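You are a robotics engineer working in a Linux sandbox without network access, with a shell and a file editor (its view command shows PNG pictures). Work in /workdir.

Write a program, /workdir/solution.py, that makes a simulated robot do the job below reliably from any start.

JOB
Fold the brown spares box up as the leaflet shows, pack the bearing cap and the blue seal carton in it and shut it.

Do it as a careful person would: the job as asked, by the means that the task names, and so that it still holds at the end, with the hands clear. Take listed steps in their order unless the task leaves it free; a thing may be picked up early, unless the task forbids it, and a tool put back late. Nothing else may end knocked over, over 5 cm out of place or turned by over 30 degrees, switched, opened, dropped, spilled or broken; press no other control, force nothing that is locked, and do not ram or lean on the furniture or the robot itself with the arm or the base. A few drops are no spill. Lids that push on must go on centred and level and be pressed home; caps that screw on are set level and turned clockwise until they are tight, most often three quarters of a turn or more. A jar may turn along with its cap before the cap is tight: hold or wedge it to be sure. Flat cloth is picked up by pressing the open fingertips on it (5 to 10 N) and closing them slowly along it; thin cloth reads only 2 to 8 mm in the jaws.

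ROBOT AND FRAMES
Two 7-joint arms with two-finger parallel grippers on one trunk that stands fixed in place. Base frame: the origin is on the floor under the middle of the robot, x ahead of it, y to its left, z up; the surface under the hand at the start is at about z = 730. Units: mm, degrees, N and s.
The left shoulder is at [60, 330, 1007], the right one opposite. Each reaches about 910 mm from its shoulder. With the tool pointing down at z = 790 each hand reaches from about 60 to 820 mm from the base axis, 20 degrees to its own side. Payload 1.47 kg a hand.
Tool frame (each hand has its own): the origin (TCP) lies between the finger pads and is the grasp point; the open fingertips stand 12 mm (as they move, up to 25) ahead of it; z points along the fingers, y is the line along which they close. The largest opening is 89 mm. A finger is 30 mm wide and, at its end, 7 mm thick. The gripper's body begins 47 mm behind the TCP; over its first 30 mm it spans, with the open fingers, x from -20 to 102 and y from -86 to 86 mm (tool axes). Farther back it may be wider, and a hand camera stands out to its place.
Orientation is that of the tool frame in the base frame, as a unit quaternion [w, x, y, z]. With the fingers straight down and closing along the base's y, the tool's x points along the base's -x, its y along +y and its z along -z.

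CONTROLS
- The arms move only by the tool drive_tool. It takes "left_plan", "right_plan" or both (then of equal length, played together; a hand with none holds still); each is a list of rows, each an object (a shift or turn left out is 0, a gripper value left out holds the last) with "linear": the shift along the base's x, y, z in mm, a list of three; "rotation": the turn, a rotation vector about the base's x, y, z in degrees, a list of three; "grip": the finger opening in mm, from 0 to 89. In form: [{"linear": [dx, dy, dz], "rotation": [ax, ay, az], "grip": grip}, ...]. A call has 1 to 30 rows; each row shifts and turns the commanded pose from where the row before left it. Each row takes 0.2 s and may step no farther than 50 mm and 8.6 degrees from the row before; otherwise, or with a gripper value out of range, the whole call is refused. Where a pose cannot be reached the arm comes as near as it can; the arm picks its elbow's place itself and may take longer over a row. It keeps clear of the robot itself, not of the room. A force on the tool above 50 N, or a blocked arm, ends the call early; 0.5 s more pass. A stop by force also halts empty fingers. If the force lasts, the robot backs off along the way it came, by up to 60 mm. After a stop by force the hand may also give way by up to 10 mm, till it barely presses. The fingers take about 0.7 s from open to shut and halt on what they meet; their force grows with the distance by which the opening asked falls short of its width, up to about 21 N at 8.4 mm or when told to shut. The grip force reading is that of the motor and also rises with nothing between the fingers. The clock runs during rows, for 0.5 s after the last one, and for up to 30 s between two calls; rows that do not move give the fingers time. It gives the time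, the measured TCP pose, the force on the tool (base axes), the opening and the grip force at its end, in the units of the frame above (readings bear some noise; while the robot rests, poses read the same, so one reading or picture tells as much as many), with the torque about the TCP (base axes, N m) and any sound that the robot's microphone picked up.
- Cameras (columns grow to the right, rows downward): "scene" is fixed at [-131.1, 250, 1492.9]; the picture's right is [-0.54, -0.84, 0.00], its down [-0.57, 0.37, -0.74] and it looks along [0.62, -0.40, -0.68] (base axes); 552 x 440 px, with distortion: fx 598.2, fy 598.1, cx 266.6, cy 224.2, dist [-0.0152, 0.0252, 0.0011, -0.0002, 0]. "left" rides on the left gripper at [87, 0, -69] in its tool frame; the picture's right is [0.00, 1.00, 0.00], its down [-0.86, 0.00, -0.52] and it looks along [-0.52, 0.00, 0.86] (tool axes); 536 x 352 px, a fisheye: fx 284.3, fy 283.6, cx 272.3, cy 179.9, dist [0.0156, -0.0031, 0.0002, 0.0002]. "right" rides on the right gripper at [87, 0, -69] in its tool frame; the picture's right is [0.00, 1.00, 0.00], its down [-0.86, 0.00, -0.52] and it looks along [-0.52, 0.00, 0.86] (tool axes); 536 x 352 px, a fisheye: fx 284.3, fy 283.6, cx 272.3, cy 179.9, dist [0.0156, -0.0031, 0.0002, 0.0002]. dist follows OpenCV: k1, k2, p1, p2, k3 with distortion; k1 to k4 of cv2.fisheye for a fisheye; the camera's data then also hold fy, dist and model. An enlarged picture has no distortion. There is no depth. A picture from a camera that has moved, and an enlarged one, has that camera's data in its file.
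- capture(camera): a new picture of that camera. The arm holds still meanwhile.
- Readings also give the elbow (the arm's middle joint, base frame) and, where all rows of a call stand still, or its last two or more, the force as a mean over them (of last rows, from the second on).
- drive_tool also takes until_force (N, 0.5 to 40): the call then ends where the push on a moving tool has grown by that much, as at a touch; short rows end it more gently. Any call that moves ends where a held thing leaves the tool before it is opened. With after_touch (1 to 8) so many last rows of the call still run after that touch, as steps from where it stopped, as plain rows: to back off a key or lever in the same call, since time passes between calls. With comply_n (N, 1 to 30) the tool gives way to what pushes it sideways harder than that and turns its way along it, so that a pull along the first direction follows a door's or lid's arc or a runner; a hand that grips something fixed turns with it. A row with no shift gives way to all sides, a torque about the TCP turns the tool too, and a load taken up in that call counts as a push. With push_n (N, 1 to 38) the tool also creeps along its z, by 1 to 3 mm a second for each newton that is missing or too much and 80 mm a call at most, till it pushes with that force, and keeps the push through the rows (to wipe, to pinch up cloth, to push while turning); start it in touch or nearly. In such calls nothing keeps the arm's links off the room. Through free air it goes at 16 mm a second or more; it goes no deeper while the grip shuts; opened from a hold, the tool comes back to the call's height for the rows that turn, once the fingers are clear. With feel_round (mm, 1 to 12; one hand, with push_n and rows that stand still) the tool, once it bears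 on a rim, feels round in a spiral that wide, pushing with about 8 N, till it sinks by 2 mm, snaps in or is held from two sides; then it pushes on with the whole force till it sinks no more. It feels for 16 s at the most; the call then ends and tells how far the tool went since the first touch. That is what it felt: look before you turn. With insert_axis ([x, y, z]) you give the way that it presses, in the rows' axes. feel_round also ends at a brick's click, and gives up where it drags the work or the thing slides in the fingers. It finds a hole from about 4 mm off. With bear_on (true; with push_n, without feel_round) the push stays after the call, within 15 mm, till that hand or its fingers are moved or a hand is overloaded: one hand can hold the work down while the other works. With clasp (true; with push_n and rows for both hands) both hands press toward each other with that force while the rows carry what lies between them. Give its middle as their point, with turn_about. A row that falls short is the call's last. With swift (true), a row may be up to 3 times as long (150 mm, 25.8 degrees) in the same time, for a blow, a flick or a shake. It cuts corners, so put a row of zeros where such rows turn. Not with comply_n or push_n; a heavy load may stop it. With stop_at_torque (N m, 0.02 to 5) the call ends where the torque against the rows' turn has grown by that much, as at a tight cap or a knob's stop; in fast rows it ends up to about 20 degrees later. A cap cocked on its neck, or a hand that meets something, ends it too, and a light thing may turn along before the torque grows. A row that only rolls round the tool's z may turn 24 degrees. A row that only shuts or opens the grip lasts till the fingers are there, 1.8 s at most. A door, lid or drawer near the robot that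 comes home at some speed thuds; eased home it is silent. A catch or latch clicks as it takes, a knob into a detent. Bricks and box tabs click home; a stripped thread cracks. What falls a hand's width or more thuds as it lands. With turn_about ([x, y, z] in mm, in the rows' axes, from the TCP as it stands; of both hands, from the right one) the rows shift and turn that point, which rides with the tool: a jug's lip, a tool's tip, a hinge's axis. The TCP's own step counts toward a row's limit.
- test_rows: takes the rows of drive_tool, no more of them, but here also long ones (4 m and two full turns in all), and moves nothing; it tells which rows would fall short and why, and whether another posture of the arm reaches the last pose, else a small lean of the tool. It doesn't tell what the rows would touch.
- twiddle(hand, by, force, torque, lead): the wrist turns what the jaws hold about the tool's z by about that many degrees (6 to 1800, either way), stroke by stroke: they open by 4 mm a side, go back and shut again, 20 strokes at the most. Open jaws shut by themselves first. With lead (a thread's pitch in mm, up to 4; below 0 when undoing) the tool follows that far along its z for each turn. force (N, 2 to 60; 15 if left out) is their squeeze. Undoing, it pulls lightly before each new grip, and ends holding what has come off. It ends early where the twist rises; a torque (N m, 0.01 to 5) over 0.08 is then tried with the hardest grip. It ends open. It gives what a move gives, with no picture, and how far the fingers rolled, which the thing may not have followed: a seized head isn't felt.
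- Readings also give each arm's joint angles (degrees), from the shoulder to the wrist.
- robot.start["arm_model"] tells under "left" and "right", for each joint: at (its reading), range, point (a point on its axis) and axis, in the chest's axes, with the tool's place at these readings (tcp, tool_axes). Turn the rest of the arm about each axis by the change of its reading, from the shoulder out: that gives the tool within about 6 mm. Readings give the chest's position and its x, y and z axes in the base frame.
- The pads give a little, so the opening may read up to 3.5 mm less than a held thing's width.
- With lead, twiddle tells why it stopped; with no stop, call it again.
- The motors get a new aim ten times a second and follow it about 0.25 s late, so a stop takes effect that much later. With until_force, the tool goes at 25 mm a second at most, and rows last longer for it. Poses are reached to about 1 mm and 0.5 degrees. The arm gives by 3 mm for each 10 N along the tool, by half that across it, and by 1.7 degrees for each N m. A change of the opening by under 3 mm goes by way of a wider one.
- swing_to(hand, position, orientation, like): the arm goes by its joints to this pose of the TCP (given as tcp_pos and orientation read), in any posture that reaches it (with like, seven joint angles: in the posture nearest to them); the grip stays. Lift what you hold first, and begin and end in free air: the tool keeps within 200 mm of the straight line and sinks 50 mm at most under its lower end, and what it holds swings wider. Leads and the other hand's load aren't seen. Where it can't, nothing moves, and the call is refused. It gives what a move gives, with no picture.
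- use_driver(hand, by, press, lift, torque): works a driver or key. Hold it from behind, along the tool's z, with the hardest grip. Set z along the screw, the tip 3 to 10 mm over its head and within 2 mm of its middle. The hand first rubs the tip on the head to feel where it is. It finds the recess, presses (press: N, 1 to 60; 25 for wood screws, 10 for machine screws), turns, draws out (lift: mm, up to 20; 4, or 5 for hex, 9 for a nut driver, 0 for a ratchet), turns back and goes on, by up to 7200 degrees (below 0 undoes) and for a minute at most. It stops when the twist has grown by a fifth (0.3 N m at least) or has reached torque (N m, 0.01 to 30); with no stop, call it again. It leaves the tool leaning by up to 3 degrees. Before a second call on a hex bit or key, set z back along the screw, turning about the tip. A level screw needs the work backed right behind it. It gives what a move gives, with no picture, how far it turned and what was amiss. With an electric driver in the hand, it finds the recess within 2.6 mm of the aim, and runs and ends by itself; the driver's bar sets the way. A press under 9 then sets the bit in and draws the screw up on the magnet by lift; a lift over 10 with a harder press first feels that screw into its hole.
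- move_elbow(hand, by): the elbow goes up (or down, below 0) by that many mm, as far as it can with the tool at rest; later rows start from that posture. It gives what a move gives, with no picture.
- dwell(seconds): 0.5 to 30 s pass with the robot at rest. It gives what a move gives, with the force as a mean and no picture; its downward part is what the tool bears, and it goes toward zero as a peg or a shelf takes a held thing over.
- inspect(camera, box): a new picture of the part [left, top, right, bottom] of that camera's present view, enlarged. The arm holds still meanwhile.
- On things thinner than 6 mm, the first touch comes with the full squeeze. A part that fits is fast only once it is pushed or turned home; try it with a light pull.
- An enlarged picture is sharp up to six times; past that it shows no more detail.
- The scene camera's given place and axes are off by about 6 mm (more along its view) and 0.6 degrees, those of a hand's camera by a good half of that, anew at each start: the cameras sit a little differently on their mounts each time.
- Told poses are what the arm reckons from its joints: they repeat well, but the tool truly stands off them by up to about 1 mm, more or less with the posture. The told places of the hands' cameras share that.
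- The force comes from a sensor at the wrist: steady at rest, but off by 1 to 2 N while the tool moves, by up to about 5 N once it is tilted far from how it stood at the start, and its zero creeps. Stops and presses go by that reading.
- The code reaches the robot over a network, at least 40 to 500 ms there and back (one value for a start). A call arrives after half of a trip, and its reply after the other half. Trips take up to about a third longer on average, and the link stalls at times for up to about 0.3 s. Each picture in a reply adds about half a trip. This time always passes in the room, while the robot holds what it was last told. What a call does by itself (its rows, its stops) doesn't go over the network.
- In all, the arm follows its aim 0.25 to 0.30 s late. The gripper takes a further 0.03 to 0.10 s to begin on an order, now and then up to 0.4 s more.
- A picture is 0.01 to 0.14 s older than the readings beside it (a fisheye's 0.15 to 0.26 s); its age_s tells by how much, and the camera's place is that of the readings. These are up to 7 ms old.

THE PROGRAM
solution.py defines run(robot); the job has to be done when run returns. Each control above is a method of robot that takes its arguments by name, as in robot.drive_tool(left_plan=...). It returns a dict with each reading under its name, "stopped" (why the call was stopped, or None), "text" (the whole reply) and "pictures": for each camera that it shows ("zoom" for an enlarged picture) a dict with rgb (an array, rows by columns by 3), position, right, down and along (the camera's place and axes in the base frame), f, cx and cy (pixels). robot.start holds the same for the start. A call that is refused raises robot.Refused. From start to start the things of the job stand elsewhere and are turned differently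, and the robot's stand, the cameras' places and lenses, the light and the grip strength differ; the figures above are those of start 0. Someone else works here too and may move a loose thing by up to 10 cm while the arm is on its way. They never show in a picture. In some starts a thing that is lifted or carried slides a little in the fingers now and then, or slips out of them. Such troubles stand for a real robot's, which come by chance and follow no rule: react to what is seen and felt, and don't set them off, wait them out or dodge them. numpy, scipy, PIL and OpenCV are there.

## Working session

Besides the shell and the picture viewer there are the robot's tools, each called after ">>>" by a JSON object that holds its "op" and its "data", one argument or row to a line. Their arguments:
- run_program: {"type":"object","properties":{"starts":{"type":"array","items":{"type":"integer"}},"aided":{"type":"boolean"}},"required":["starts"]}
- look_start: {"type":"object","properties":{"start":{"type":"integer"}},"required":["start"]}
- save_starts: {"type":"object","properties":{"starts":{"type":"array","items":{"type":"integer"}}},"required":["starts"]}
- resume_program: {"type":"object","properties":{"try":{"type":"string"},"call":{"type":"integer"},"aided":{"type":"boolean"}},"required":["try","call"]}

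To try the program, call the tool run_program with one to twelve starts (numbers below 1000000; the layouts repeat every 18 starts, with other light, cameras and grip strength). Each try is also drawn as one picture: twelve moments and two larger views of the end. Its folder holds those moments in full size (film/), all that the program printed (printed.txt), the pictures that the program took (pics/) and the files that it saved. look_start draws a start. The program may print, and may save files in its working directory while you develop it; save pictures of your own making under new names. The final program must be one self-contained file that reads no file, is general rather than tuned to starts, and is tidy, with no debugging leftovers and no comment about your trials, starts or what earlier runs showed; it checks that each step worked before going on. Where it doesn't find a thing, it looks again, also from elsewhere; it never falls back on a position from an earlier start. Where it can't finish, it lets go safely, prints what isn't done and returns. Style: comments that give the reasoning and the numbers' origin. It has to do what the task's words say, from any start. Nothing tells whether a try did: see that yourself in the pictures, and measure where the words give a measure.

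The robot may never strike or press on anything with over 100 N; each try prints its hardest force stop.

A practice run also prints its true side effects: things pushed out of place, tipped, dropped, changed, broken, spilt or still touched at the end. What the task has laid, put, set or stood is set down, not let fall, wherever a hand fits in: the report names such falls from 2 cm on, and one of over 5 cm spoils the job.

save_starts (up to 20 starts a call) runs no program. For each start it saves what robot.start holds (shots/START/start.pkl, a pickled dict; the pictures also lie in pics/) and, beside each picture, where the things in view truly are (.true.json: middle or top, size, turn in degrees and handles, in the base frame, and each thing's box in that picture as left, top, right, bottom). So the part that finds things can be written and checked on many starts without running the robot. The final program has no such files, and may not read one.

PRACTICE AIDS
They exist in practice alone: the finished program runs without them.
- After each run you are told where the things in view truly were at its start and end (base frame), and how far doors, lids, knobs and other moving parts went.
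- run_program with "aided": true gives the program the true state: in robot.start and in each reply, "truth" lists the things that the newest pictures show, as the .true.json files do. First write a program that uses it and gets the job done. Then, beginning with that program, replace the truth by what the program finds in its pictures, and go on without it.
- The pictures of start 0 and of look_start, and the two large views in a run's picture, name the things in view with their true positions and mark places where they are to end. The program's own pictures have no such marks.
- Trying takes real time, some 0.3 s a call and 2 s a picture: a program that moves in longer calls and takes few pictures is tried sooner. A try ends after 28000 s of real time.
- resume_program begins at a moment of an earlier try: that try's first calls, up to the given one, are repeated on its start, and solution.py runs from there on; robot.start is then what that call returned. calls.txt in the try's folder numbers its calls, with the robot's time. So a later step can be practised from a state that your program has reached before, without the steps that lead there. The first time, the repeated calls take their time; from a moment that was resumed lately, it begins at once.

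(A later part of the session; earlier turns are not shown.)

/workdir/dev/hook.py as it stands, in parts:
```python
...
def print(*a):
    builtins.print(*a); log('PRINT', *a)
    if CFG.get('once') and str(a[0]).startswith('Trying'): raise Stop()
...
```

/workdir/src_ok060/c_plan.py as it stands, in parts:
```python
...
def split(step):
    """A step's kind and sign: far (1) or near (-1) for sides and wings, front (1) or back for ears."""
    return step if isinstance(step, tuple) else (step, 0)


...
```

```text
start 31: the program ran to its end; ended at 660 s after 343 calls; force stops 0; side effects: none; picture: runs/061_start31/film.png
truly, at the start (base frame, mm): brown spares box middle [508.0, -163.0, 731.0], turned -171.0 degrees; bearing cap middle [677.0, 142.0, 742.0], turned -42.0 degrees; brown spares box inside top [509.0, -165.0, 733.0], turned -171.0 degrees; blue seal carton middle [515.0, 129.0, 741.0], turned 132.0 degrees; brown spares box right side middle [383.0, -182.0, 731.0], turned to 0.0 degrees (shut 90.0, open 0.0); brown spares box right back ear middle [400.0, -293.0, 731.0], turned to 0.0 degrees (shut 90.0, open 0.0); brown spares box back wall middle [525.0, -274.0, 731.0], turned to -0.0 degrees (shut 90.0, open 0.0); brown spares box right front ear middle [366.0, -71.0, 731.0], turned to -0.0 degrees (shut 90.0, open 0.0); brown spares box front wall middle [491.0, -52.0, 731.0], turned to -0.0 degrees (shut 90.0, open 0.0); brown spares box wall top middle [487.0, -24.0, 731.0], turned to -0.0 degrees (shut 90.0, open 0.0); brown spares box left front ear middle [617.0, -33.0, 731.0], turned to -0.0 degrees (shut 90.0, open 0.0); brown spares box inner wall middle [483.0, 4.0, 731.0], turned to -0.0 degrees (shut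 90.0, open 0.0); brown spares box right lid wing middle [426.0, -401.0, 731.0], turned to 0.0 degrees (shut 90.0, open 0.0); gauge caddy middle [540.0, 445.0, 748.0], turned -90.0 degrees; brown spares box left side middle [634.0, -144.0, 731.0], turned to 0.0 degrees (shut 90.0, open 0.0); brown spares box lid middle [541.0, -380.0, 731.0], turned to 0.0 degrees (shut 90.0, open 0.0)
truly, at the end (base frame, mm): brown spares box middle [479.0, -121.0, 731.0], turned -171.0 degrees; brown spares box wall top middle [466.0, -38.0, 783.0], turned to 81.8 degrees (shut 90.0, open 0.0); brown spares box front wall middle [466.0, -35.0, 757.0], turned to 89.5 degrees (shut 90.0, open 0.0); brown spares box lid flap middle [467.0, -47.0, 764.0], turned to 88.1 degrees (shut 90.0, open 0.0); brown spares box inner wall middle [467.0, -42.0, 758.0], turned to 97.4 degrees (shut 90.0, open 0.0); brown spares box lid middle [480.0, -128.0, 784.0], turned to 91.5 degrees (shut 90.0, open 0.0); brown spares box left lid wing middle [573.0, -110.0, 764.0], turned to 95.5 degrees (shut 90.0, open 0.0); brown spares box right lid wing middle [385.0, -139.0, 764.0], turned to 96.5 degrees (shut 90.0, open 0.0); brown spares box left side middle [579.0, -106.0, 757.0], turned to 90.0 degrees (shut 90.0, open 0.0); brown spares box right side middle [378.0, -136.0, 757.0], turned to 89.8 degrees (shut 90.0, open 0.0); brown spares box back wall middle [492.0, -208.0, 757.0], turned to 87.5 degrees (shut 90.0, open 0.0); gauge caddy middle [540.0, 445.0, 748.0], turned -90.0 degrees; leaflet middle [904.0, -282.0, 863.0], turned -83.0 degrees
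truly, parts that move: brown spares box right side turns from 90 (shut) to 0 (open) degrees: 0 at the start, 0 to 153.4 on the way, 89.8 at the end; brown spares box right back ear turns from 90 (shut) to 0 (open) degrees: 0 at the start, -54.2 to 153.7 on the way, 86.5 at the end; brown spares box back wall turns from 90 (shut) to 0 (open) degrees: -0 at the start, -0.1 to 90.5 on the way, 87.5 at the end; brown spares box right front ear turns from 90 (shut) to 0 (open) degrees: -0 at the start, -54.2 to 153.2 on the way, 89.6 at the end; brown spares box front wall turns from 90 (shut) to 0 (open) degrees: -0 at the start, -0 to 90.5 on the way, 89.5 at the end; brown spares box wall top turns from 90 (shut) to 0 (open) degrees: -0 at the start, -0 to 97.2 on the way, 81.8 at the end; brown spares box left front ear turns from 90 (shut) to 0 (open) degrees: -0 at the start, -68.7 to 160.3 on the way, 89.6 at the end; brown spares box inner wall turns from 90 (shut) to 0 (open) degrees: -0 at the start, -0 to 109.6 on the way, 97.4 at the end
The box is folded, packed and shut.

start 32: the program ran to its end; ended at 622 s after 337 calls; force stops 0; side effects: none; picture: runs/061_start32/film.png
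truly, at the start (base frame, mm): brown spares box middle [493.0, -146.0, 731.0], turned 175.0 degrees; bearing cap middle [739.0, 85.0, 742.0], turned 129.0 degrees; brown spares box inside top [493.0, -148.0, 733.0], turned 175.0 degrees; blue seal carton middle [572.0, 97.0, 741.0], turned -179.0 degrees; brown spares box left lid wing middle [590.0, -378.0, 731.0], turned to 0.0 degrees (shut 90.0, open 0.0); brown spares box left back ear middle [610.0, -268.0, 731.0], turned to 0.0 degrees (shut 90.0, open 0.0); brown spares box lid middle [474.0, -364.0, 731.0], turned to 0.0 degrees (shut 90.0, open 0.0); brown spares box back wall middle [483.0, -258.0, 731.0], turned to -0.0 degrees (shut 90.0, open 0.0); brown spares box lid flap middle [465.0, -466.0, 731.0], turned to 0.0 degrees (shut 90.0, open 0.0); brown spares box left side middle [620.0, -157.0, 731.0], turned to 0.0 degrees (shut 90.0, open 0.0); leaflet middle [842.0, -269.0, 863.0], turned -80.0 degrees; brown spares box right lid wing middle [358.0, -357.0, 731.0], turned to 0.0 degrees (shut 90.0, open 0.0); brown spares box right back ear middle [357.0, -246.0, 731.0], turned to 0.0 degrees (shut 90.0, open 0.0); gauge caddy middle [491.0, 445.0, 748.0], turned -90.0 degrees; brown spares box right side middle [367.0, -135.0, 731.0], turned to 0.0 degrees (shut 90.0, open 0.0); brown spares box left front ear middle [630.0, -45.0, 731.0], turned to -0.0 degrees (shut 90.0, open 0.0)
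truly, at the end (base frame, mm): brown spares box middle [458.0, -138.0, 731.0], turned -174.0 degrees; brown spares box wall top middle [450.0, -55.0, 783.0], turned to 81.3 degrees (shut 90.0, open 0.0); brown spares box front wall middle [450.0, -52.0, 757.0], turned to 89.5 degrees (shut 90.0, open 0.0); brown spares box lid flap middle [451.0, -63.0, 764.0], turned to 88.0 degrees (shut 90.0, open 0.0); brown spares box inner wall middle [451.0, -59.0, 758.0], turned to 97.8 degrees (shut 90.0, open 0.0); brown spares box lid middle [459.0, -145.0, 784.0], turned to 91.5 degrees (shut 90.0, open 0.0); brown spares box right lid wing middle [364.0, -151.0, 764.0], turned to 95.4 degrees (shut 90.0, open 0.0); brown spares box left side middle [560.0, -128.0, 757.0], turned to 89.9 degrees (shut 90.0, open 0.0); brown spares box right side middle [357.0, -148.0, 757.0], turned to 89.9 degrees (shut 90.0, open 0.0); brown spares box back wall middle [467.0, -225.0, 757.0], turned to 87.5 degrees (shut 90.0, open 0.0); leaflet middle [842.0, -269.0, 863.0], turned -80.0 degrees; gauge caddy middle [491.0, 445.0, 748.0], turned -90.0 degrees
truly, parts that move: brown spares box left lid wing turns from 90 (shut) to 0 (open) degrees: 0 at the start, 0 to 165.6 on the way, 95.3 at the end; brown spares box left back ear turns from 90 (shut) to 0 (open) degrees: 0 at the start, -67.2 to 155.9 on the way, 88.7 at the end; brown spares box lid turns from 90 (shut) to 0 (open) degrees: 0 at the start, -1.2 to 92 on the way, 91.5 at the end; brown spares box back wall turns from 90 (shut) to 0 (open) degrees: -0 at the start, -0.1 to 90.5 on the way, 87.5 at the end; brown spares box lid flap turns from 90 (shut) to 0 (open) degrees: 0 at the start, 0 to 145.7 on the way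, 88 at the end; brown spares box left side turns from 90 (shut) to 0 (open) degrees: 0 at the start, 0 to 157.4 on the way, 89.9 at the end; brown spares box right lid wing turns from 90 (shut) to 0 (open) degrees: 0 at the start, 0 to 165.5 on the way, 95.4 at the end; brown spares box right back ear turns from 90 (shut) to 0 (open) degrees: 0 at the start, -53.3 to 156.7 on the way, 88 at the end
The box is folded, packed and shut.

start 33: the program ran to its end; ended at 678 s after 349 calls; force stops 0; side effects: none; picture: runs/061_start33/film.png
truly, at the start (base frame, mm): brown spares box middle [495.0, -163.0, 731.0], turned 148.0 degrees; bearing cap middle [672.0, 158.0, 742.0], turned 31.0 degrees; brown spares box inside top [494.0, -165.0, 733.0], turned 148.0 degrees; blue seal carton middle [544.0, 105.0, 741.0], turned 155.0 degrees; brown spares box back wall middle [436.0, -259.0, 731.0], turned to -0.0 degrees (shut 90.0, open 0.0); brown spares box right back ear middle [328.0, -191.0, 731.0], turned to 0.0 degrees (shut 90.0, open 0.0); brown spares box right side middle [387.0, -96.0, 731.0], turned to 0.0 degrees (shut 90.0, open 0.0); brown spares box lid middle [380.0, -350.0, 731.0], turned to 0.0 degrees (shut 90.0, open 0.0); brown spares box right lid wing middle [279.0, -291.0, 731.0], turned to 0.0 degrees (shut 90.0, open 0.0); brown spares box left back ear middle [544.0, -325.0, 731.0], turned to 0.0 degrees (shut 90.0, open 0.0); brown spares box right front ear middle [447.0, -1.0, 731.0], turned to -0.0 degrees (shut 90.0, open 0.0); brown spares box left side middle [603.0, -230.0, 731.0], turned to 0.0 degrees (shut 90.0, open 0.0); brown spares box front wall middle [554.0, -68.0, 731.0], turned to -0.0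 degrees (shut 90.0, open 0.0); brown spares box left lid wing middle [477.0, -414.0, 731.0], turned to 0.0 degrees (shut 90.0, open 0.0); brown spares box wall top middle [570.0, -43.0, 731.0], turned to -0.0 degrees (shut 90.0, open 0.0); brown spares box lid flap middle [325.0, -437.0, 731.0], turned to 0.0 degrees (shut 90.0, open 0.0)
truly, at the end (base frame, mm): brown spares box wall top middle [472.0, -54.0, 783.0], turned to 81.4 degrees (shut 90.0, open 0.0); brown spares box front wall middle [472.0, -50.0, 757.0], turned to 89.5 degrees (shut 90.0, open 0.0); brown spares box lid flap middle [473.0, -62.0, 764.0], turned to 87.9 degrees (shut 90.0, open 0.0); brown spares box inner wall middle [472.0, -58.0, 758.0], turned to 97.7 degrees (shut 90.0, open 0.0); brown spares box lid middle [476.0, -144.0, 784.0], turned to 91.7 degrees (shut 90.0, open 0.0); brown spares box right lid wing middle [381.0, -144.0, 764.0], turned to 96.0 degrees (shut 90.0, open 0.0); brown spares box right side middle [374.0, -141.0, 757.0], turned to 89.8 degrees (shut 90.0, open 0.0); brown spares box left side middle [577.0, -133.0, 757.0], turned to 90.0 degrees (shut 90.0, open 0.0); brown spares box back wall middle [479.0, -225.0, 757.0], turned to 87.5 degrees (shut 90.0, open 0.0); leaflet middle [789.0, -263.0, 863.0], turned -95.0 degrees; gauge caddy middle [490.0, 445.0, 748.0], turned -90.0 degrees; white stock carton middle [838.0, 70.0, 742.0], turned -92.0 degrees; red stock carton middle [838.0, 190.0, 750.0], turned -89.0 degrees
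truly, parts that move: brown spares box back wall turns from 90 (shut) to 0 (open) degrees: -0 at the start, -0.1 to 90.5 on the way, 87.5 at the end; brown spares box right back ear turns from 90 (shut) to 0 (open) degrees: 0 at the start, -54.3 to 153.1 on the way, 89.4 at the end; brown spares box right side turns from 90 (shut) to 0 (open) degrees: 0 at the start, 0 to 153.4 on the way, 89.8 at the end; brown spares box lid turns from 90 (shut) to 0 (open) degrees: 0 at the start, -0.2 to 92.1 on the way, 91.7 at the end; brown spares box right lid wing turns from 90 (shut) to 0 (open) degrees: 0 at the start, 0 to 166 on the way, 96 at the end; brown spares box left back ear turns from 90 (shut) to 0 (open) degrees: 0 at the start, -65 to 158.8 on the way, 89.8 at the end; brown spares box right front ear turns from 90 (shut) to 0 (open) degrees: -0 at the start, -54.3 to 152.1 on the way, 89.6 at the end; brown spares box left side turns from 90 (shut) to 0 (open) degrees: 0 at the start, 0 to 156.7 on the way, 90 at the end
The box is folded, packed and shut.

start 36: the program ran to its end; ended at 780 s after 361 calls; force stops 0; side effects: none; picture: runs/061_start36/film.png
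truly, at the start (base frame, mm): brown spares box middle [436.0, -212.0, 731.0], turned -169.0 degrees; bearing cap middle [547.0, 160.0, 742.0], turned 86.0 degrees; brown spares box inside top [436.0, -213.0, 733.0], turned -169.0 degrees; blue seal carton middle [483.0, 58.0, 741.0], turned 143.0 degrees; brown spares box inner wall middle [404.0, -45.0, 731.0], turned to -0.0 degrees (shut 90.0, open 0.0); brown spares box back wall middle [457.0, -322.0, 731.0], turned to -0.0 degrees (shut 90.0, open 0.0); brown spares box right side middle [311.0, -235.0, 731.0], turned to 0.0 degrees (shut 90.0, open 0.0); brown spares box wall top middle [410.0, -73.0, 731.0], turned to -0.0 degrees (shut 90.0, open 0.0); brown spares box right back ear middle [332.0, -345.0, 731.0], turned to 0.0 degrees (shut 90.0, open 0.0); brown spares box left front ear middle [540.0, -78.0, 731.0], turned to -0.0 degrees (shut 90.0, open 0.0); brown spares box front wall middle [415.0, -101.0, 731.0], turned to -0.0 degrees (shut 90.0, open 0.0); brown spares box left side middle [561.0, -188.0, 731.0], turned to 0.0 degrees (shut 90.0, open 0.0); brown spares box left back ear middle [581.0, -298.0, 731.0], turned to 0.0 degrees (shut 90.0, open 0.0); gauge caddy middle [490.0, 395.0, 748.0], turned -90.0 degrees; brown spares box lid middle [476.0, -427.0, 731.0], turned to 0.0 degrees (shut 90.0, open 0.0); brown spares box right front ear middle [290.0, -125.0, 731.0], turned to -0.0 degrees (shut 90.0, open 0.0)
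truly, at the end (base frame, mm): brown spares box wall top middle [449.0, -58.0, 783.0], turned to 81.4 degrees (shut 90.0, open 0.0); brown spares box front wall middle [449.0, -55.0, 757.0], turned to 89.5 degrees (shut 90.0, open 0.0); brown spares box lid flap middle [450.0, -66.0, 764.0], turned to 88.1 degrees (shut 90.0, open 0.0); brown spares box inner wall middle [450.0, -62.0, 758.0], turned to 97.7 degrees (shut 90.0, open 0.0); brown spares box lid middle [459.0, -148.0, 784.0], turned to 91.5 degrees (shut 90.0, open 0.0); brown spares box right lid wing middle [364.0, -154.0, 764.0], turned to 96.6 degrees (shut 90.0, open 0.0); brown spares box right side middle [357.0, -152.0, 757.0], turned to 89.8 degrees (shut 90.0, open 0.0); brown spares box left side middle [559.0, -131.0, 757.0], turned to 89.9 degrees (shut 90.0, open 0.0); brown spares box back wall middle [467.0, -228.0, 757.0], turned to 87.5 degrees (shut 90.0, open 0.0); leaflet middle [799.0, -433.0, 863.0], turned -84.0 degrees; gauge caddy middle [490.0, 395.0, 748.0], turned -90.0 degrees
truly, parts that move: brown spares box inner wall turns from 90 (shut) to 0 (open) degrees: -0 at the start, -0 to 108.7 on the way, 97.7 at the end; brown spares box back wall turns from 90 (shut) to 0 (open) degrees: -0 at the start, -0.1 to 90.5 on the way, 87.5 at the end; brown spares box right side turns from 90 (shut) to 0 (open) degrees: 0 at the start, 0 to 153.8 on the way, 89.8 at the end; brown spares box wall top turns from 90 (shut) to 0 (open) degrees: -0 at the start, -0 to 97.4 on the way, 81.4 at the end; brown spares box right back ear turns from 90 (shut) to 0 (open) degrees: 0 at the start, -55.7 to 155.5 on the way, 90 at the end; brown spares box left front ear turns from 90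 (shut) to 0 (open) degrees: -0 at the start, -70.4 to 159.2 on the way, 89.6 at the end; brown spares box front wall turns from 90 (shut) to 0 (open) degrees: -0 at the start, -0 to 90.5 on the way, 89.5 at the end; brown spares box left side turns from 90 (shut) to 0 (open) degrees: 0 at the start, 0 to 158.3 on the way, 89.9 at the end
The box is folded, packed and shut.

start 38: the program ran to its end; ended at 807 s after 443 calls; force stops 1, the hardest at 50 N; side effects: none; picture: runs/061_start38/film.png
truly, at the start (base frame, mm): brown spares box middle [635.0, -262.0, 731.0], turned -174.0 degrees; bearing cap middle [608.0, -2.0, 742.0], turned 86.0 degrees; brown spares box inside top [635.0, -264.0, 733.0], turned -174.0 degrees; blue seal carton middle [569.0, 83.0, 741.0], turned -101.0 degrees; brown spares box right side middle [509.0, -275.0, 731.0], turned to 0.0 degrees (shut 90.0, open 0.0); brown spares box right front ear middle [498.0, -163.0, 731.0], turned to -0.0 degrees (shut 90.0, open 0.0); brown spares box inner wall middle [619.0, -94.0, 731.0], turned to -0.0 degrees (shut 90.0, open 0.0); brown spares box right back ear middle [520.0, -386.0, 731.0], turned to 0.0 degrees (shut 90.0, open 0.0); brown spares box wall top middle [622.0, -122.0, 731.0], turned to -0.0 degrees (shut 90.0, open 0.0); brown spares box front wall middle [624.0, -151.0, 731.0], turned to -0.0 degrees (shut 90.0, open 0.0); brown spares box right lid wing middle [540.0, -495.0, 731.0], turned to 0.0 degrees (shut 90.0, open 0.0); brown spares box back wall middle [646.0, -374.0, 731.0], turned to -0.0 degrees (shut 90.0, open 0.0); brown spares box left front ear middle [751.0, -138.0, 731.0], turned to -0.0 degrees (shut 90.0, open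 0.0); gauge caddy middle [590.0, 345.0, 748.0], turned -90.0 degrees; brown spares box lid middle [656.0, -481.0, 731.0], turned to 0.0 degrees (shut 90.0, open 0.0)
truly, at the end (base frame, mm): brown spares box wall top middle [503.0, -101.0, 783.0], turned to 81.4 degrees (shut 90.0, open 0.0); brown spares box front wall middle [503.0, -98.0, 757.0], turned to 89.5 degrees (shut 90.0, open 0.0); brown spares box lid flap middle [503.0, -110.0, 763.0], turned to 87.9 degrees (shut 90.0, open 0.0); brown spares box inner wall middle [503.0, -105.0, 758.0], turned to 97.7 degrees (shut 90.0, open 0.0); brown spares box lid middle [504.0, -192.0, 784.0], turned to 91.7 degrees (shut 90.0, open 0.0); brown spares box right lid wing middle [408.0, -190.0, 764.0], turned to 95.3 degrees (shut 90.0, open 0.0); brown spares box left lid wing middle [599.0, -187.0, 764.0], turned to 95.2 degrees (shut 90.0, open 0.0); brown spares box right side middle [402.0, -186.0, 757.0], turned to 89.9 degrees (shut 90.0, open 0.0); brown spares box left side middle [605.0, -184.0, 757.0], turned to 90.2 degrees (shut 90.0, open 0.0); brown spares box back wall middle [505.0, -273.0, 757.0], turned to 87.5 degrees (shut 90.0, open 0.0); gauge caddy middle [590.0, 345.0, 748.0], turned -90.0 degrees
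truly, parts that move: brown spares box right side turns from 90 (shut) to 0 (open) degrees: 0 at the start, 0 to 154.9 on the way, 89.9 at the end; brown spares box right front ear turns from 90 (shut) to 0 (open) degrees: -0 at the start, -59.2 to 152.5 on the way, 89.6 at the end; brown spares box inner wall turns from 90 (shut) to 0 (open) degrees: -0 at the start, -0 to 109.5 on the way, 97.7 at the end; brown spares box right back ear turns from 90 (shut) to 0 (open) degrees: 0 at the start, -59.1 to 151.5 on the way, 90 at the end; brown spares box wall top turns from 90 (shut) to 0 (open) degrees: -0 at the start, -0 to 97.3 on the way, 81.4 at the end; brown spares box front wall turns from 90 (shut) to 0 (open) degrees: -0 at the start, -0 to 90.5 on the way, 89.5 at the end; brown spares box right lid wing turns from 90 (shut) to 0 (open) degrees: 0 at the start, 0 to 165.6 on the way, 95.3 at the end; brown spares box back wall turns from 90 (shut) to 0 (open) degrees: -0 at the start, -0.1 to 90.5 on the way, 87.5 at the end
Trying again: the right arm was stopped in row 10 (left hand): the force on the tool passed its limit at 50 N (the readings are from after the stop); the commanded pose is now the measured one
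The box is folded, packed and shut.

start 40: the program ran to its end; ended at 671 s after 363 calls; force stops 0; side effects: none; picture: runs/061_start40/film.png
truly, at the start (base frame, mm): brown spares box middle [442.0, -197.0, 731.0], turned -167.0 degrees; bearing cap middle [553.0, 180.0, 742.0], turned -140.0 degrees; brown spares box inside top [443.0, -199.0, 733.0], turned -167.0 degrees; blue seal carton middle [403.0, 141.0, 741.0], turned -109.0 degrees; brown spares box back wall middle [468.0, -306.0, 731.0], turned to -0.0 degrees (shut 90.0, open 0.0); brown spares box inner wall middle [404.0, -32.0, 731.0], turned to -0.0 degrees (shut 90.0, open 0.0); brown spares box left back ear middle [592.0, -277.0, 731.0], turned to 0.0 degrees (shut 90.0, open 0.0); brown spares box right back ear middle [344.0, -335.0, 731.0], turned to 0.0 degrees (shut 90.0, open 0.0); brown spares box left side middle [566.0, -168.0, 731.0], turned to 0.0 degrees (shut 90.0, open 0.0); brown spares box right side middle [319.0, -226.0, 731.0], turned to 0.0 degrees (shut 90.0, open 0.0); brown spares box lid middle [492.0, -410.0, 731.0], turned to 0.0 degrees (shut 90.0, open 0.0); brown spares box wall top middle [410.0, -59.0, 731.0], turned to -0.0 degrees (shut 90.0, open 0.0); brown spares box front wall middle [417.0, -88.0, 731.0], turned to -0.0 degrees (shut 90.0, open 0.0); brown spares box left front ear middle [540.0, -58.0, 731.0], turned to -0.0 degrees (shut 90.0, open 0.0); brown spares box left lid wing middle [607.0, -387.0, 731.0], turned to 0.0 degrees (shut 90.0, open 0.0); brown spares box right lid wing middle [379.0, -440.0, 731.0], turned to 0.0 degrees (shut 90.0, open 0.0)
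truly, at the end (base frame, mm): brown spares box wall top middle [450.0, -34.0, 783.0], turned to 81.6 degrees (shut 90.0, open 0.0); brown spares box front wall middle [449.0, -30.0, 757.0], turned to 89.5 degrees (shut 90.0, open 0.0); brown spares box lid flap middle [451.0, -42.0, 763.0], turned to 87.7 degrees (shut 90.0, open 0.0); brown spares box inner wall middle [451.0, -37.0, 758.0], turned to 97.5 degrees (shut 90.0, open 0.0); brown spares box lid middle [466.0, -123.0, 783.0], turned to 91.9 degrees (shut 90.0, open 0.0); brown spares box left lid wing middle [560.0, -102.0, 764.0], turned to 94.2 degrees (shut 90.0, open 0.0); brown spares box right lid wing middle [372.0, -136.0, 764.0], turned to 95.9 degrees (shut 90.0, open 0.0); brown spares box left side middle [565.0, -97.0, 757.0], turned to 90.0 degrees (shut 90.0, open 0.0); brown spares box right side middle [365.0, -134.0, 757.0], turned to 90.0 degrees (shut 90.0, open 0.0); brown spares box back wall middle [481.0, -202.0, 757.0], turned to 87.5 degrees (shut 90.0, open 0.0); leaflet middle [834.0, -260.0, 863.0], turned -88.0 degrees
truly, parts that move: brown spares box back wall turns from 90 (shut) to 0 (open) degrees: -0 at the start, -0.1 to 90.5 on the way, 87.5 at the end; brown spares box inner wall turns from 90 (shut) to 0 (open) degrees: -0 at the start, -0 to 109.8 on the way, 97.5 at the end; brown spares box left back ear turns from 90 (shut) to 0 (open) degrees: 0 at the start, -68.3 to 157 on the way, 88.3 at the end; brown spares box right back ear turns from 90 (shut) to 0 (open) degrees: 0 at the start, -60 to 152.2 on the way, 90 at the end; brown spares box left side turns from 90 (shut) to 0 (open) degrees: 0 at the start, 0 to 157.7 on the way, 90 at the end; brown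 spares box right side turns from 90 (shut) to 0 (open) degrees: 0 at the start, 0 to 155.1 on the way, 90 at the end; brown spares box lid turns from 90 (shut) to 0 (open) degrees: 0 at the start, -0.2 to 92.3 on the way, 91.9 at the end; brown spares box wall top turns from 90 (shut) to 0 (open) degrees: -0 at the start, -0 to 97.5 on the way, 81.6 at the end
Trying again: the bearing cap is not between the fingers
The box is folded, packed and shut.

start 41: the program ran to its end; ended at 637 s after 347 calls; force stops 0; side effects: none; picture: runs/061_start41/film.png
truly, at the start (base frame, mm): brown spares box middle [462.0, -151.0, 731.0], turned 173.0 degrees; bearing cap middle [540.0, 170.0, 742.0], turned -7.0 degrees; brown spares box inside top [462.0, -152.0, 733.0], turned 173.0 degrees; blue seal carton middle [665.0, 45.0, 741.0], turned -91.0 degrees; brown spares box back wall middle [449.0, -262.0, 731.0], turned to -0.0 degrees (shut 90.0, open 0.0); brown spares box inner wall middle [482.0, 18.0, 731.0], turned to -0.0 degrees (shut 90.0, open 0.0); brown spares box right side middle [336.0, -135.0, 731.0], turned to 0.0 degrees (shut 90.0, open 0.0); brown spares box right back ear middle [323.0, -246.0, 731.0], turned to 0.0 degrees (shut 90.0, open 0.0); brown spares box wall top middle [479.0, -10.0, 731.0], turned to -0.0 degrees (shut 90.0, open 0.0); brown spares box front wall middle [475.0, -39.0, 731.0], turned to -0.0 degrees (shut 90.0, open 0.0); brown spares box right front ear middle [349.0, -24.0, 731.0], turned to -0.0 degrees (shut 90.0, open 0.0); brown spares box left side middle [588.0, -166.0, 731.0], turned to 0.0 degrees (shut 90.0, open 0.0); brown spares box left back ear middle [575.0, -277.0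, 731.0], turned to 0.0 degrees (shut 90.0, open 0.0); brown spares box lid middle [436.0, -368.0, 731.0], turned to 0.0 degrees (shut 90.0, open 0.0); brown spares box right lid wing middle [319.0, -358.0, 731.0], turned to 0.0 degrees (shut 90.0, open 0.0); brown spares box left front ear middle [602.0, -54.0, 731.0], turned to -0.0 degrees (shut 90.0, open 0.0)
truly, at the end (base frame, mm): brown spares box wall top middle [464.0, -26.0, 783.0], turned to 81.4 degrees (shut 90.0, open 0.0); brown spares box front wall middle [464.0, -23.0, 757.0], turned to 89.5 degrees (shut 90.0, open 0.0); brown spares box lid flap middle [465.0, -34.0, 763.0], turned to 87.8 degrees (shut 90.0, open 0.0); brown spares box inner wall middle [464.0, -30.0, 758.0], turned to 97.7 degrees (shut 90.0, open 0.0); brown spares box lid middle [471.0, -116.0, 783.0], turned to 91.8 degrees (shut 90.0, open 0.0); brown spares box left lid wing middle [566.0, -106.0, 764.0], turned to 95.1 degrees (shut 90.0, open 0.0); brown spares box right side middle [369.0, -117.0, 757.0], turned to 89.8 degrees (shut 90.0, open 0.0); brown spares box left side middle [571.0, -102.0, 757.0], turned to 90.6 degrees (shut 90.0, open 0.0); brown spares box back wall middle [477.0, -197.0, 757.0], turned to 87.5 degrees (shut 90.0, open 0.0); leaflet middle [838.0, -283.0, 863.0], turned -79.0 degrees; gauge caddy middle [490.0, 445.0, 748.0], turned -90.0 degrees
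truly, parts that move: brown spares box back wall turns from 90 (shut) to 0 (open) degrees: -0 at the start, -0.1 to 90.5 on the way, 87.5 at the end; brown spares box inner wall turns from 90 (shut) to 0 (open) degrees: -0 at the start, -0 to 109 on the way, 97.7 at the end; brown spares box right side turns from 90 (shut) to 0 (open) degrees: 0 at the start, 0 to 154.1 on the way, 89.8 at the end; brown spares box right back ear turns from 90 (shut) to 0 (open) degrees: 0 at the start, -56.6 to 153.1 on the way, 90 at the end; brown spares box wall top turns from 90 (shut) to 0 (open) degrees: -0 at the start, -0 to 97.4 on the way, 81.4 at the end; brown spares box front wall turns from 90 (shut) to 0 (open) degrees: -0 at the start, -0 to 90.5 on the way, 89.5 at the end; brown spares box right front ear turns from 90 (shut) to 0 (open) degrees: -0 at the start, -56.6 to 155.2 on the way, 89.6 at the end; brown spares box left side turns from 90 (shut) to 0 (open) degrees: 0 at the start, 0 to 157.6 on the way, 90.6 at the end
The box is folded, packed and shut.

start 44: the program ran to its end; ended at 742 s after 353 calls; force stops 0; side effects: none; picture: runs/061_start44/film.png
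truly, at the start (base frame, mm): brown spares box middle [497.0, -330.0, 731.0], turned 166.0 degrees; bearing cap middle [537.0, 137.0, 742.0], turned -169.0 degrees; brown spares box inside top [496.0, -331.0, 733.0], turned 166.0 degrees; blue seal carton middle [450.0, -36.0, 741.0], turned 121.0 degrees; brown spares box back wall middle [469.0, -438.0, 731.0], turned to -0.0 degrees (shut 90.0, open 0.0); brown spares box right side middle [373.0, -298.0, 731.0], turned to 0.0 degrees (shut 90.0, open 0.0); brown spares box right back ear middle [346.0, -407.0, 731.0], turned to 0.0 degrees (shut 90.0, open 0.0); brown spares box front wall middle [524.0, -221.0, 731.0], turned to -0.0 degrees (shut 90.0, open 0.0); brown spares box right front ear middle [401.0, -189.0, 731.0], turned to -0.0 degrees (shut 90.0, open 0.0); brown spares box left side middle [620.0, -361.0, 731.0], turned to 0.0 degrees (shut 90.0, open 0.0); brown spares box wall top middle [531.0, -193.0, 731.0], turned to -0.0 degrees (shut 90.0, open 0.0); brown spares box left back ear middle [592.0, -469.0, 731.0], turned to 0.0 degrees (shut 90.0, open 0.0); brown spares box lid middle [442.0, -542.0, 731.0], turned to 0.0 degrees (shut 90.0, open 0.0); brown spares box right lid wing middle [328.0, -516.0, 731.0], turned to 0.0 degrees (shut 90.0, open 0.0); brown spares box inner wall middle [538.0, -165.0, 731.0], turned to -0.0 degrees (shut 90.0, open 0.0); brown spares box left front ear middle [647.0, -252.0, 731.0], turned to -0.0 degrees (shut 90.0, open 0.0)
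truly, at the end (base frame, mm): brown spares box wall top middle [388.0, -109.0, 783.0], turned to 81.4 degrees (shut 90.0, open 0.0); brown spares box front wall middle [387.0, -106.0, 757.0], turned to 89.5 degrees (shut 90.0, open 0.0); brown spares box lid flap middle [389.0, -117.0, 763.0], turned to 87.8 degrees (shut 90.0, open 0.0); brown spares box inner wall middle [388.0, -113.0, 758.0], turned to 97.7 degrees (shut 90.0, open 0.0); brown spares box lid middle [403.0, -199.0, 783.0], turned to 91.8 degrees (shut 90.0, open 0.0); brown spares box left lid wing middle [496.0, -180.0, 764.0], turned to 96.3 degrees (shut 90.0, open 0.0); brown spares box right lid wing middle [308.0, -211.0, 764.0], turned to 96.0 degrees (shut 90.0, open 0.0); brown spares box left side middle [502.0, -175.0, 757.0], turned to 90.0 degrees (shut 90.0, open 0.0); brown spares box right side middle [301.0, -208.0, 757.0], turned to 90.0 degrees (shut 90.0, open 0.0); brown spares box back wall middle [416.0, -278.0, 757.0], turned to 87.5 degrees (shut 90.0, open 0.0); gauge caddy middle [491.0, 345.0, 748.0], turned -90.0 degrees; leaflet middle [863.0, -429.0, 863.0], turned -87.0 degrees
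truly, parts that move: brown spares box back wall turns from 90 (shut) to 0 (open) degrees: -0 at the start, -0.1 to 90.5 on the way, 87.5 at the end; brown spares box right side turns from 90 (shut) to 0 (open) degrees: 0 at the start, 0 to 153.7 on the way, 90 at the end; brown spares box right back ear turns from 90 (shut) to 0 (open) degrees: 0 at the start, -55.3 to 151 on the way, 89.5 at the end; brown spares box front wall turns from 90 (shut) to 0 (open) degrees: -0 at the start, -0 to 90.5 on the way, 89.5 at the end; brown spares box right front ear turns from 90 (shut) to 0 (open) degrees: -0 at the start, -55.3 to 153.8 on the way, 89.6 at the end; brown spares box left side turns from 90 (shut) to 0 (open) degrees: 0 at the start, 0 to 156.6 on the way, 90 at the end; brown spares box wall top turns from 90 (shut) to 0 (open) degrees: -0 at the start, -0 to 97 on the way, 81.4 at the end; brown spares box left back ear turns from 90 (shut) to 0 (open) degrees: 0 at the start, -64.4 to 158.6 on the way, 89.5 at the end
The box is folded, packed and shut.

start 60: the program ran to its end; ended at 722 s after 395 calls; force stops 0; side effects: none; picture: runs/061_start60/film.png
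truly, at the start (base frame, mm): brown spares box middle [417.0, -201.0, 731.0], turned 154.0 degrees; bearing cap middle [450.0, 87.0, 742.0], turned 171.0 degrees; brown spares box inside top [417.0, -202.0, 733.0], turned 154.0 degrees; blue seal carton middle [296.0, 138.0, 741.0], turned -139.0 degrees; leaflet middle [706.0, -406.0, 863.0], turned -104.0 degrees; brown spares box left side middle [532.0, -256.0, 731.0], turned to 0.0 degrees (shut 90.0, open 0.0); brown spares box left back ear middle [483.0, -357.0, 731.0], turned to 0.0 degrees (shut 90.0, open 0.0); brown spares box left front ear middle [581.0, -154.0, 731.0], turned to -0.0 degrees (shut 90.0, open 0.0); brown spares box back wall middle [369.0, -302.0, 731.0], turned to -0.0 degrees (shut 90.0, open 0.0); brown spares box left lid wing middle [426.0, -452.0, 731.0], turned to 0.0 degrees (shut 90.0, open 0.0); brown spares box front wall middle [466.0, -100.0, 731.0], turned to -0.0 degrees (shut 90.0, open 0.0); brown spares box lid middle [322.0, -398.0, 731.0], turned to 0.0 degrees (shut 90.0, open 0.0); brown spares box wall top middle [479.0, -74.0, 731.0], turned to -0.0 degrees (shut 90.0, open 0.0); brown spares box inner wall middle [491.0, -48.0, 731.0], turned to -0.0 degrees (shut 90.0, open 0.0); brown spares box right front ear middle [352.0, -44.0, 731.0], turned to -0.0 degrees (shut 90.0, open 0.0); brown spares box right side middle [303.0, -146.0, 731.0], turned to 0.0 degrees (shut 90.0, open 0.0)
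truly, at the end (base frame, mm): brown spares box wall top middle [522.0, 10.0, 783.0], turned to 80.8 degrees (shut 90.0, open 0.0); brown spares box front wall middle [523.0, 13.0, 757.0], turned to 89.5 degrees (shut 90.0, open 0.0); brown spares box lid flap middle [522.0, 2.0, 764.0], turned to 88.0 degrees (shut 90.0, open 0.0); brown spares box inner wall middle [522.0, 6.0, 759.0], turned to 98.3 degrees (shut 90.0, open 0.0); leaflet middle [706.0, -406.0, 863.0], turned -104.0 degrees; brown spares box lid middle [513.0, -80.0, 784.0], turned to 91.6 degrees (shut 90.0, open 0.0); red stock carton middle [738.0, 140.0, 750.0], turned -89.0 degrees; green stock carton middle [738.0, 260.0, 745.0], turned -94.0 degrees; brown spares box right lid wing middle [419.0, -67.0, 764.0], turned to 95.7 degrees (shut 90.0, open 0.0); brown spares box right side middle [413.0, -63.0, 757.0], turned to 89.9 degrees (shut 90.0, open 0.0); brown spares box left side middle [615.0, -83.0, 757.0], turned to 89.9 degrees (shut 90.0, open 0.0); brown spares box back wall middle [505.0, -160.0, 757.0], turned to 87.5 degrees (shut 90.0, open 0.0); white stock carton middle [738.0, 20.0, 742.0], turned -92.0 degrees; gauge caddy middle [391.0, 395.0, 748.0], turned -90.0 degrees; purple stock carton middle [828.0, 140.0, 755.0], turned -94.0 degrees; yellow stock carton middle [738.0, 380.0, 747.0], turned -87.0 degrees
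truly, parts that move: brown spares box left side turns from 90 (shut) to 0 (open) degrees: 0 at the start, 0 to 154.2 on the way, 89.9 at the end; brown spares box left back ear turns from 90 (shut) to 0 (open) degrees: 0 at the start, -56.7 to 155.6 on the way, 88.5 at the end; brown spares box left front ear turns from 90 (shut) to 0 (open) degrees: -0 at the start, -56.7 to 158.1 on the way, 89.6 at the end; brown spares box back wall turns from 90 (shut) to 0 (open) degrees: -0 at the start, -0.2 to 90.5 on the way, 87.5 at the end; brown spares box left lid wing turns from 90 (shut) to 0 (open) degrees: 0 at the start, 0 to 166 on the way, 95.6 at the end; brown spares box front wall turns from 90 (shut) to 0 (open) degrees: -0 at the start, -0 to 90.5 on the way, 89.5 at the end; brown spares box lid turns from 90 (shut) to 0 (open) degrees: 0 at the start, -1.3 to 92 on the way, 91.6 at the end; brown spares box wall top turns from 90 (shut) to 0 (open) degrees: -0 at the start, -0 to 97.2 on the way, 80.8 at the end
The box is folded, packed and shut.
```

```bash
cd /workdir; ls runs/061_start25/pics | grep png | paste -sd' '; cat > dev/ends.py <<'E'
import sys,glob,cv2,numpy as np
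tiles=[]
for r in sorted(glob.glob(f'/workdir/runs/{sys.argv[1]}_*')):
    p=sorted(glob.glob(r+'/pics/*_left.png'))
    t=np.hstack([cv2.resize(cv2.imread(f),(268,176),interpolation=cv2.INTER_AREA) for f in (p[-3],p[-1])])
    cv2.putText(t,r.split('start')[-1],(4,18),0,0.6,(0,255,255),2); tiles.append(t)
while len(tiles)%3: tiles.append(0*tiles[0])
cv2.imwrite('/workdir/tmp/ends.png',np.vstack([np.hstack(tiles[i:i+3]) for i in range(0,len(tiles),3)]))
E
python3 dev/ends.py 061
```

```text
000_left.png 000_right.png 000_scene.png 006_left.png 009_right.png 013_left.png 016_right.png 021_left.png 025_left.png 032_right.png 036_right.png 049_right.png 082_right.png 104_right.png 124_right.png 158_left.png 176_left.png 233_right.png 259_right.png 276_right.png 295_right.png 325_right.png 344_left.png 348_left.png 352_left.png 359_left.png 364_left.png 367_left.png 371_left.png 386_left.png 389_left.png 393_left.png 397_left.png 412_left.png 415_left.png 441_left.png
```

View /workdir/tmp/ends.png

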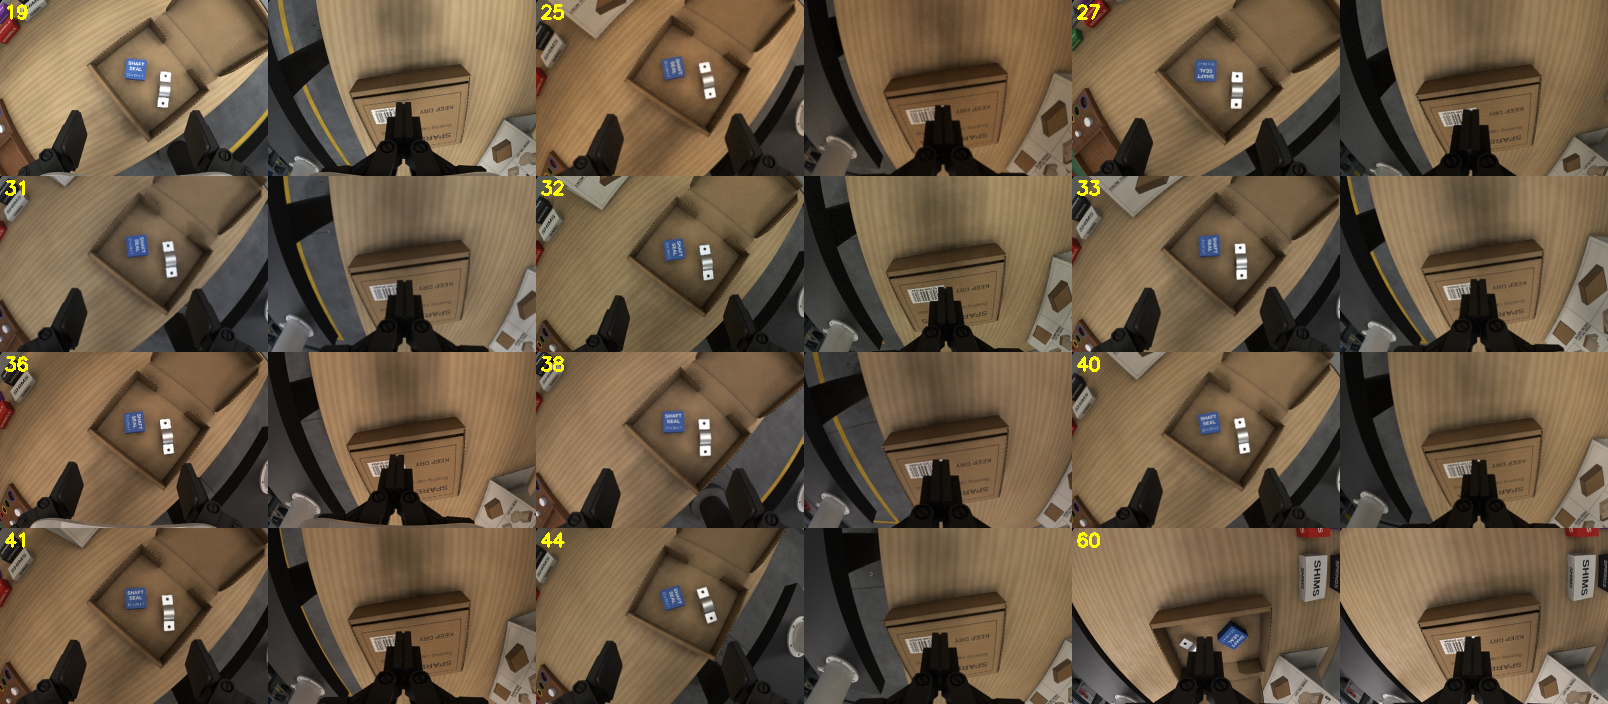

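```bash
cd /workdir; python3 - <<'E'
import glob,cv2,numpy as np
rows=[]
for s in (25,40):
    p=sorted(glob.glob(f'runs/061_start{s}/pics/*_left.png')); print([f[-12:-9] for f in p])
    p=p[-13:-8]
    t=[cv2.resize(cv2.imread(f),(322,211),interpolation=cv2.INTER_AREA) for f in p]
    for a,f in zip(t,p): cv2.putText(a,f'{s}:{f[-12:-9]}',(4,18),0,0.6,(0,255,255),2)
    rows.append(np.hstack(t))
cv2.imwrite('tmp/miss.png',np.vstack(rows))
E
head -3 runs/061_start38/calls.txt; awk '{print $1,$2,$3,$4}' runs/061_start38/calls.txt | grep -n "capture\|swing" | paste -sd' ' | cut -c1-1500; cat runs/061_start38/printed.txt; ls runs/061_start38/film
```

```text
['000', '006', '013', '021', '025', '158', '176', '344', '348', '352', '359', '364', '367', '371', '386', '389', '393', '397', '412', '415', '441']
['000', '006', '013', '021', '025', '152', '170', '312', '316', '320', '328', '332', '335', '339', '354', '357', '361', '366', '380', '384', '409']
1 5.5 s drive_tool
2 10.3 s swing_to
3 11.2 s drive_tool
2:2 10.3 s swing_to 5:5 12.3 s capture 8:8 14.4 s capture 11:11 17.2 s capture 14:14 19.9 s capture 18:18 38.1 s capture 21:21 42.4 s capture 25:25 48.4 s capture 28:28 52.7 s capture 39:39 72.5 s capture 40:40 75.0 s swing_to 64:64 121.8 s capture 80:80 151.3 s capture 81:81 153.2 s swing_to 99:99 191.6 s capture 114:114 218.8 s capture 133:133 260.8 s swing_to 137:137 265.6 s capture 152:152 289.3 s capture 170:170 330.9 s swing_to 173:173 334.3 s capture 188:188 358.2 s capture 195:195 373.4 s swing_to 240:240 453.0 s capture 241:241 455.3 s swing_to 257:257 484.0 s capture 258:258 485.8 s swing_to 278:278 524.4 s swing_to 281:281 527.1 s capture 299:299 558.0 s capture 300:300 559.8 s swing_to 321:321 597.8 s capture 337:337 626.6 s capture 355:355 665.9 s capture 358:358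 669.0 s capture 359:359 671.8 s swing_to 362:362 674.4 s capture 363:363 676.0 s swing_to 365:365 677.2 s capture 366:366 680.1 s swing_to 369:369 682.3 s capture 381:381 706.8 s swing_to 384:384 709.2 s capture 387:387 714.8 s capture 390:390 717.6 s capture 391:391 720.4 s swing_to 394:394 723.0 s capture 395:395 725.2 s swing_to 398:398 727.4 s capture 409:409 751.5 s swing_to 412:412 753.7 s capture 415:415 759.2 s capture 441:441 805.4 s capture
Trying again: the right arm was stopped in row 10 (left hand): the force on the tool passed its limit at 50 N (the readings are from after the stop); the commanded pose is now the measured one
The box is folded, packed and shut.
00_0s.png
01_47s.png
02_69s.png
03_111s.png
04_142s.png
05_206s.png
06_258s.png
07_356s.png
08_441s.png
09_606s.png
10_708s.png
11_807s.png
```

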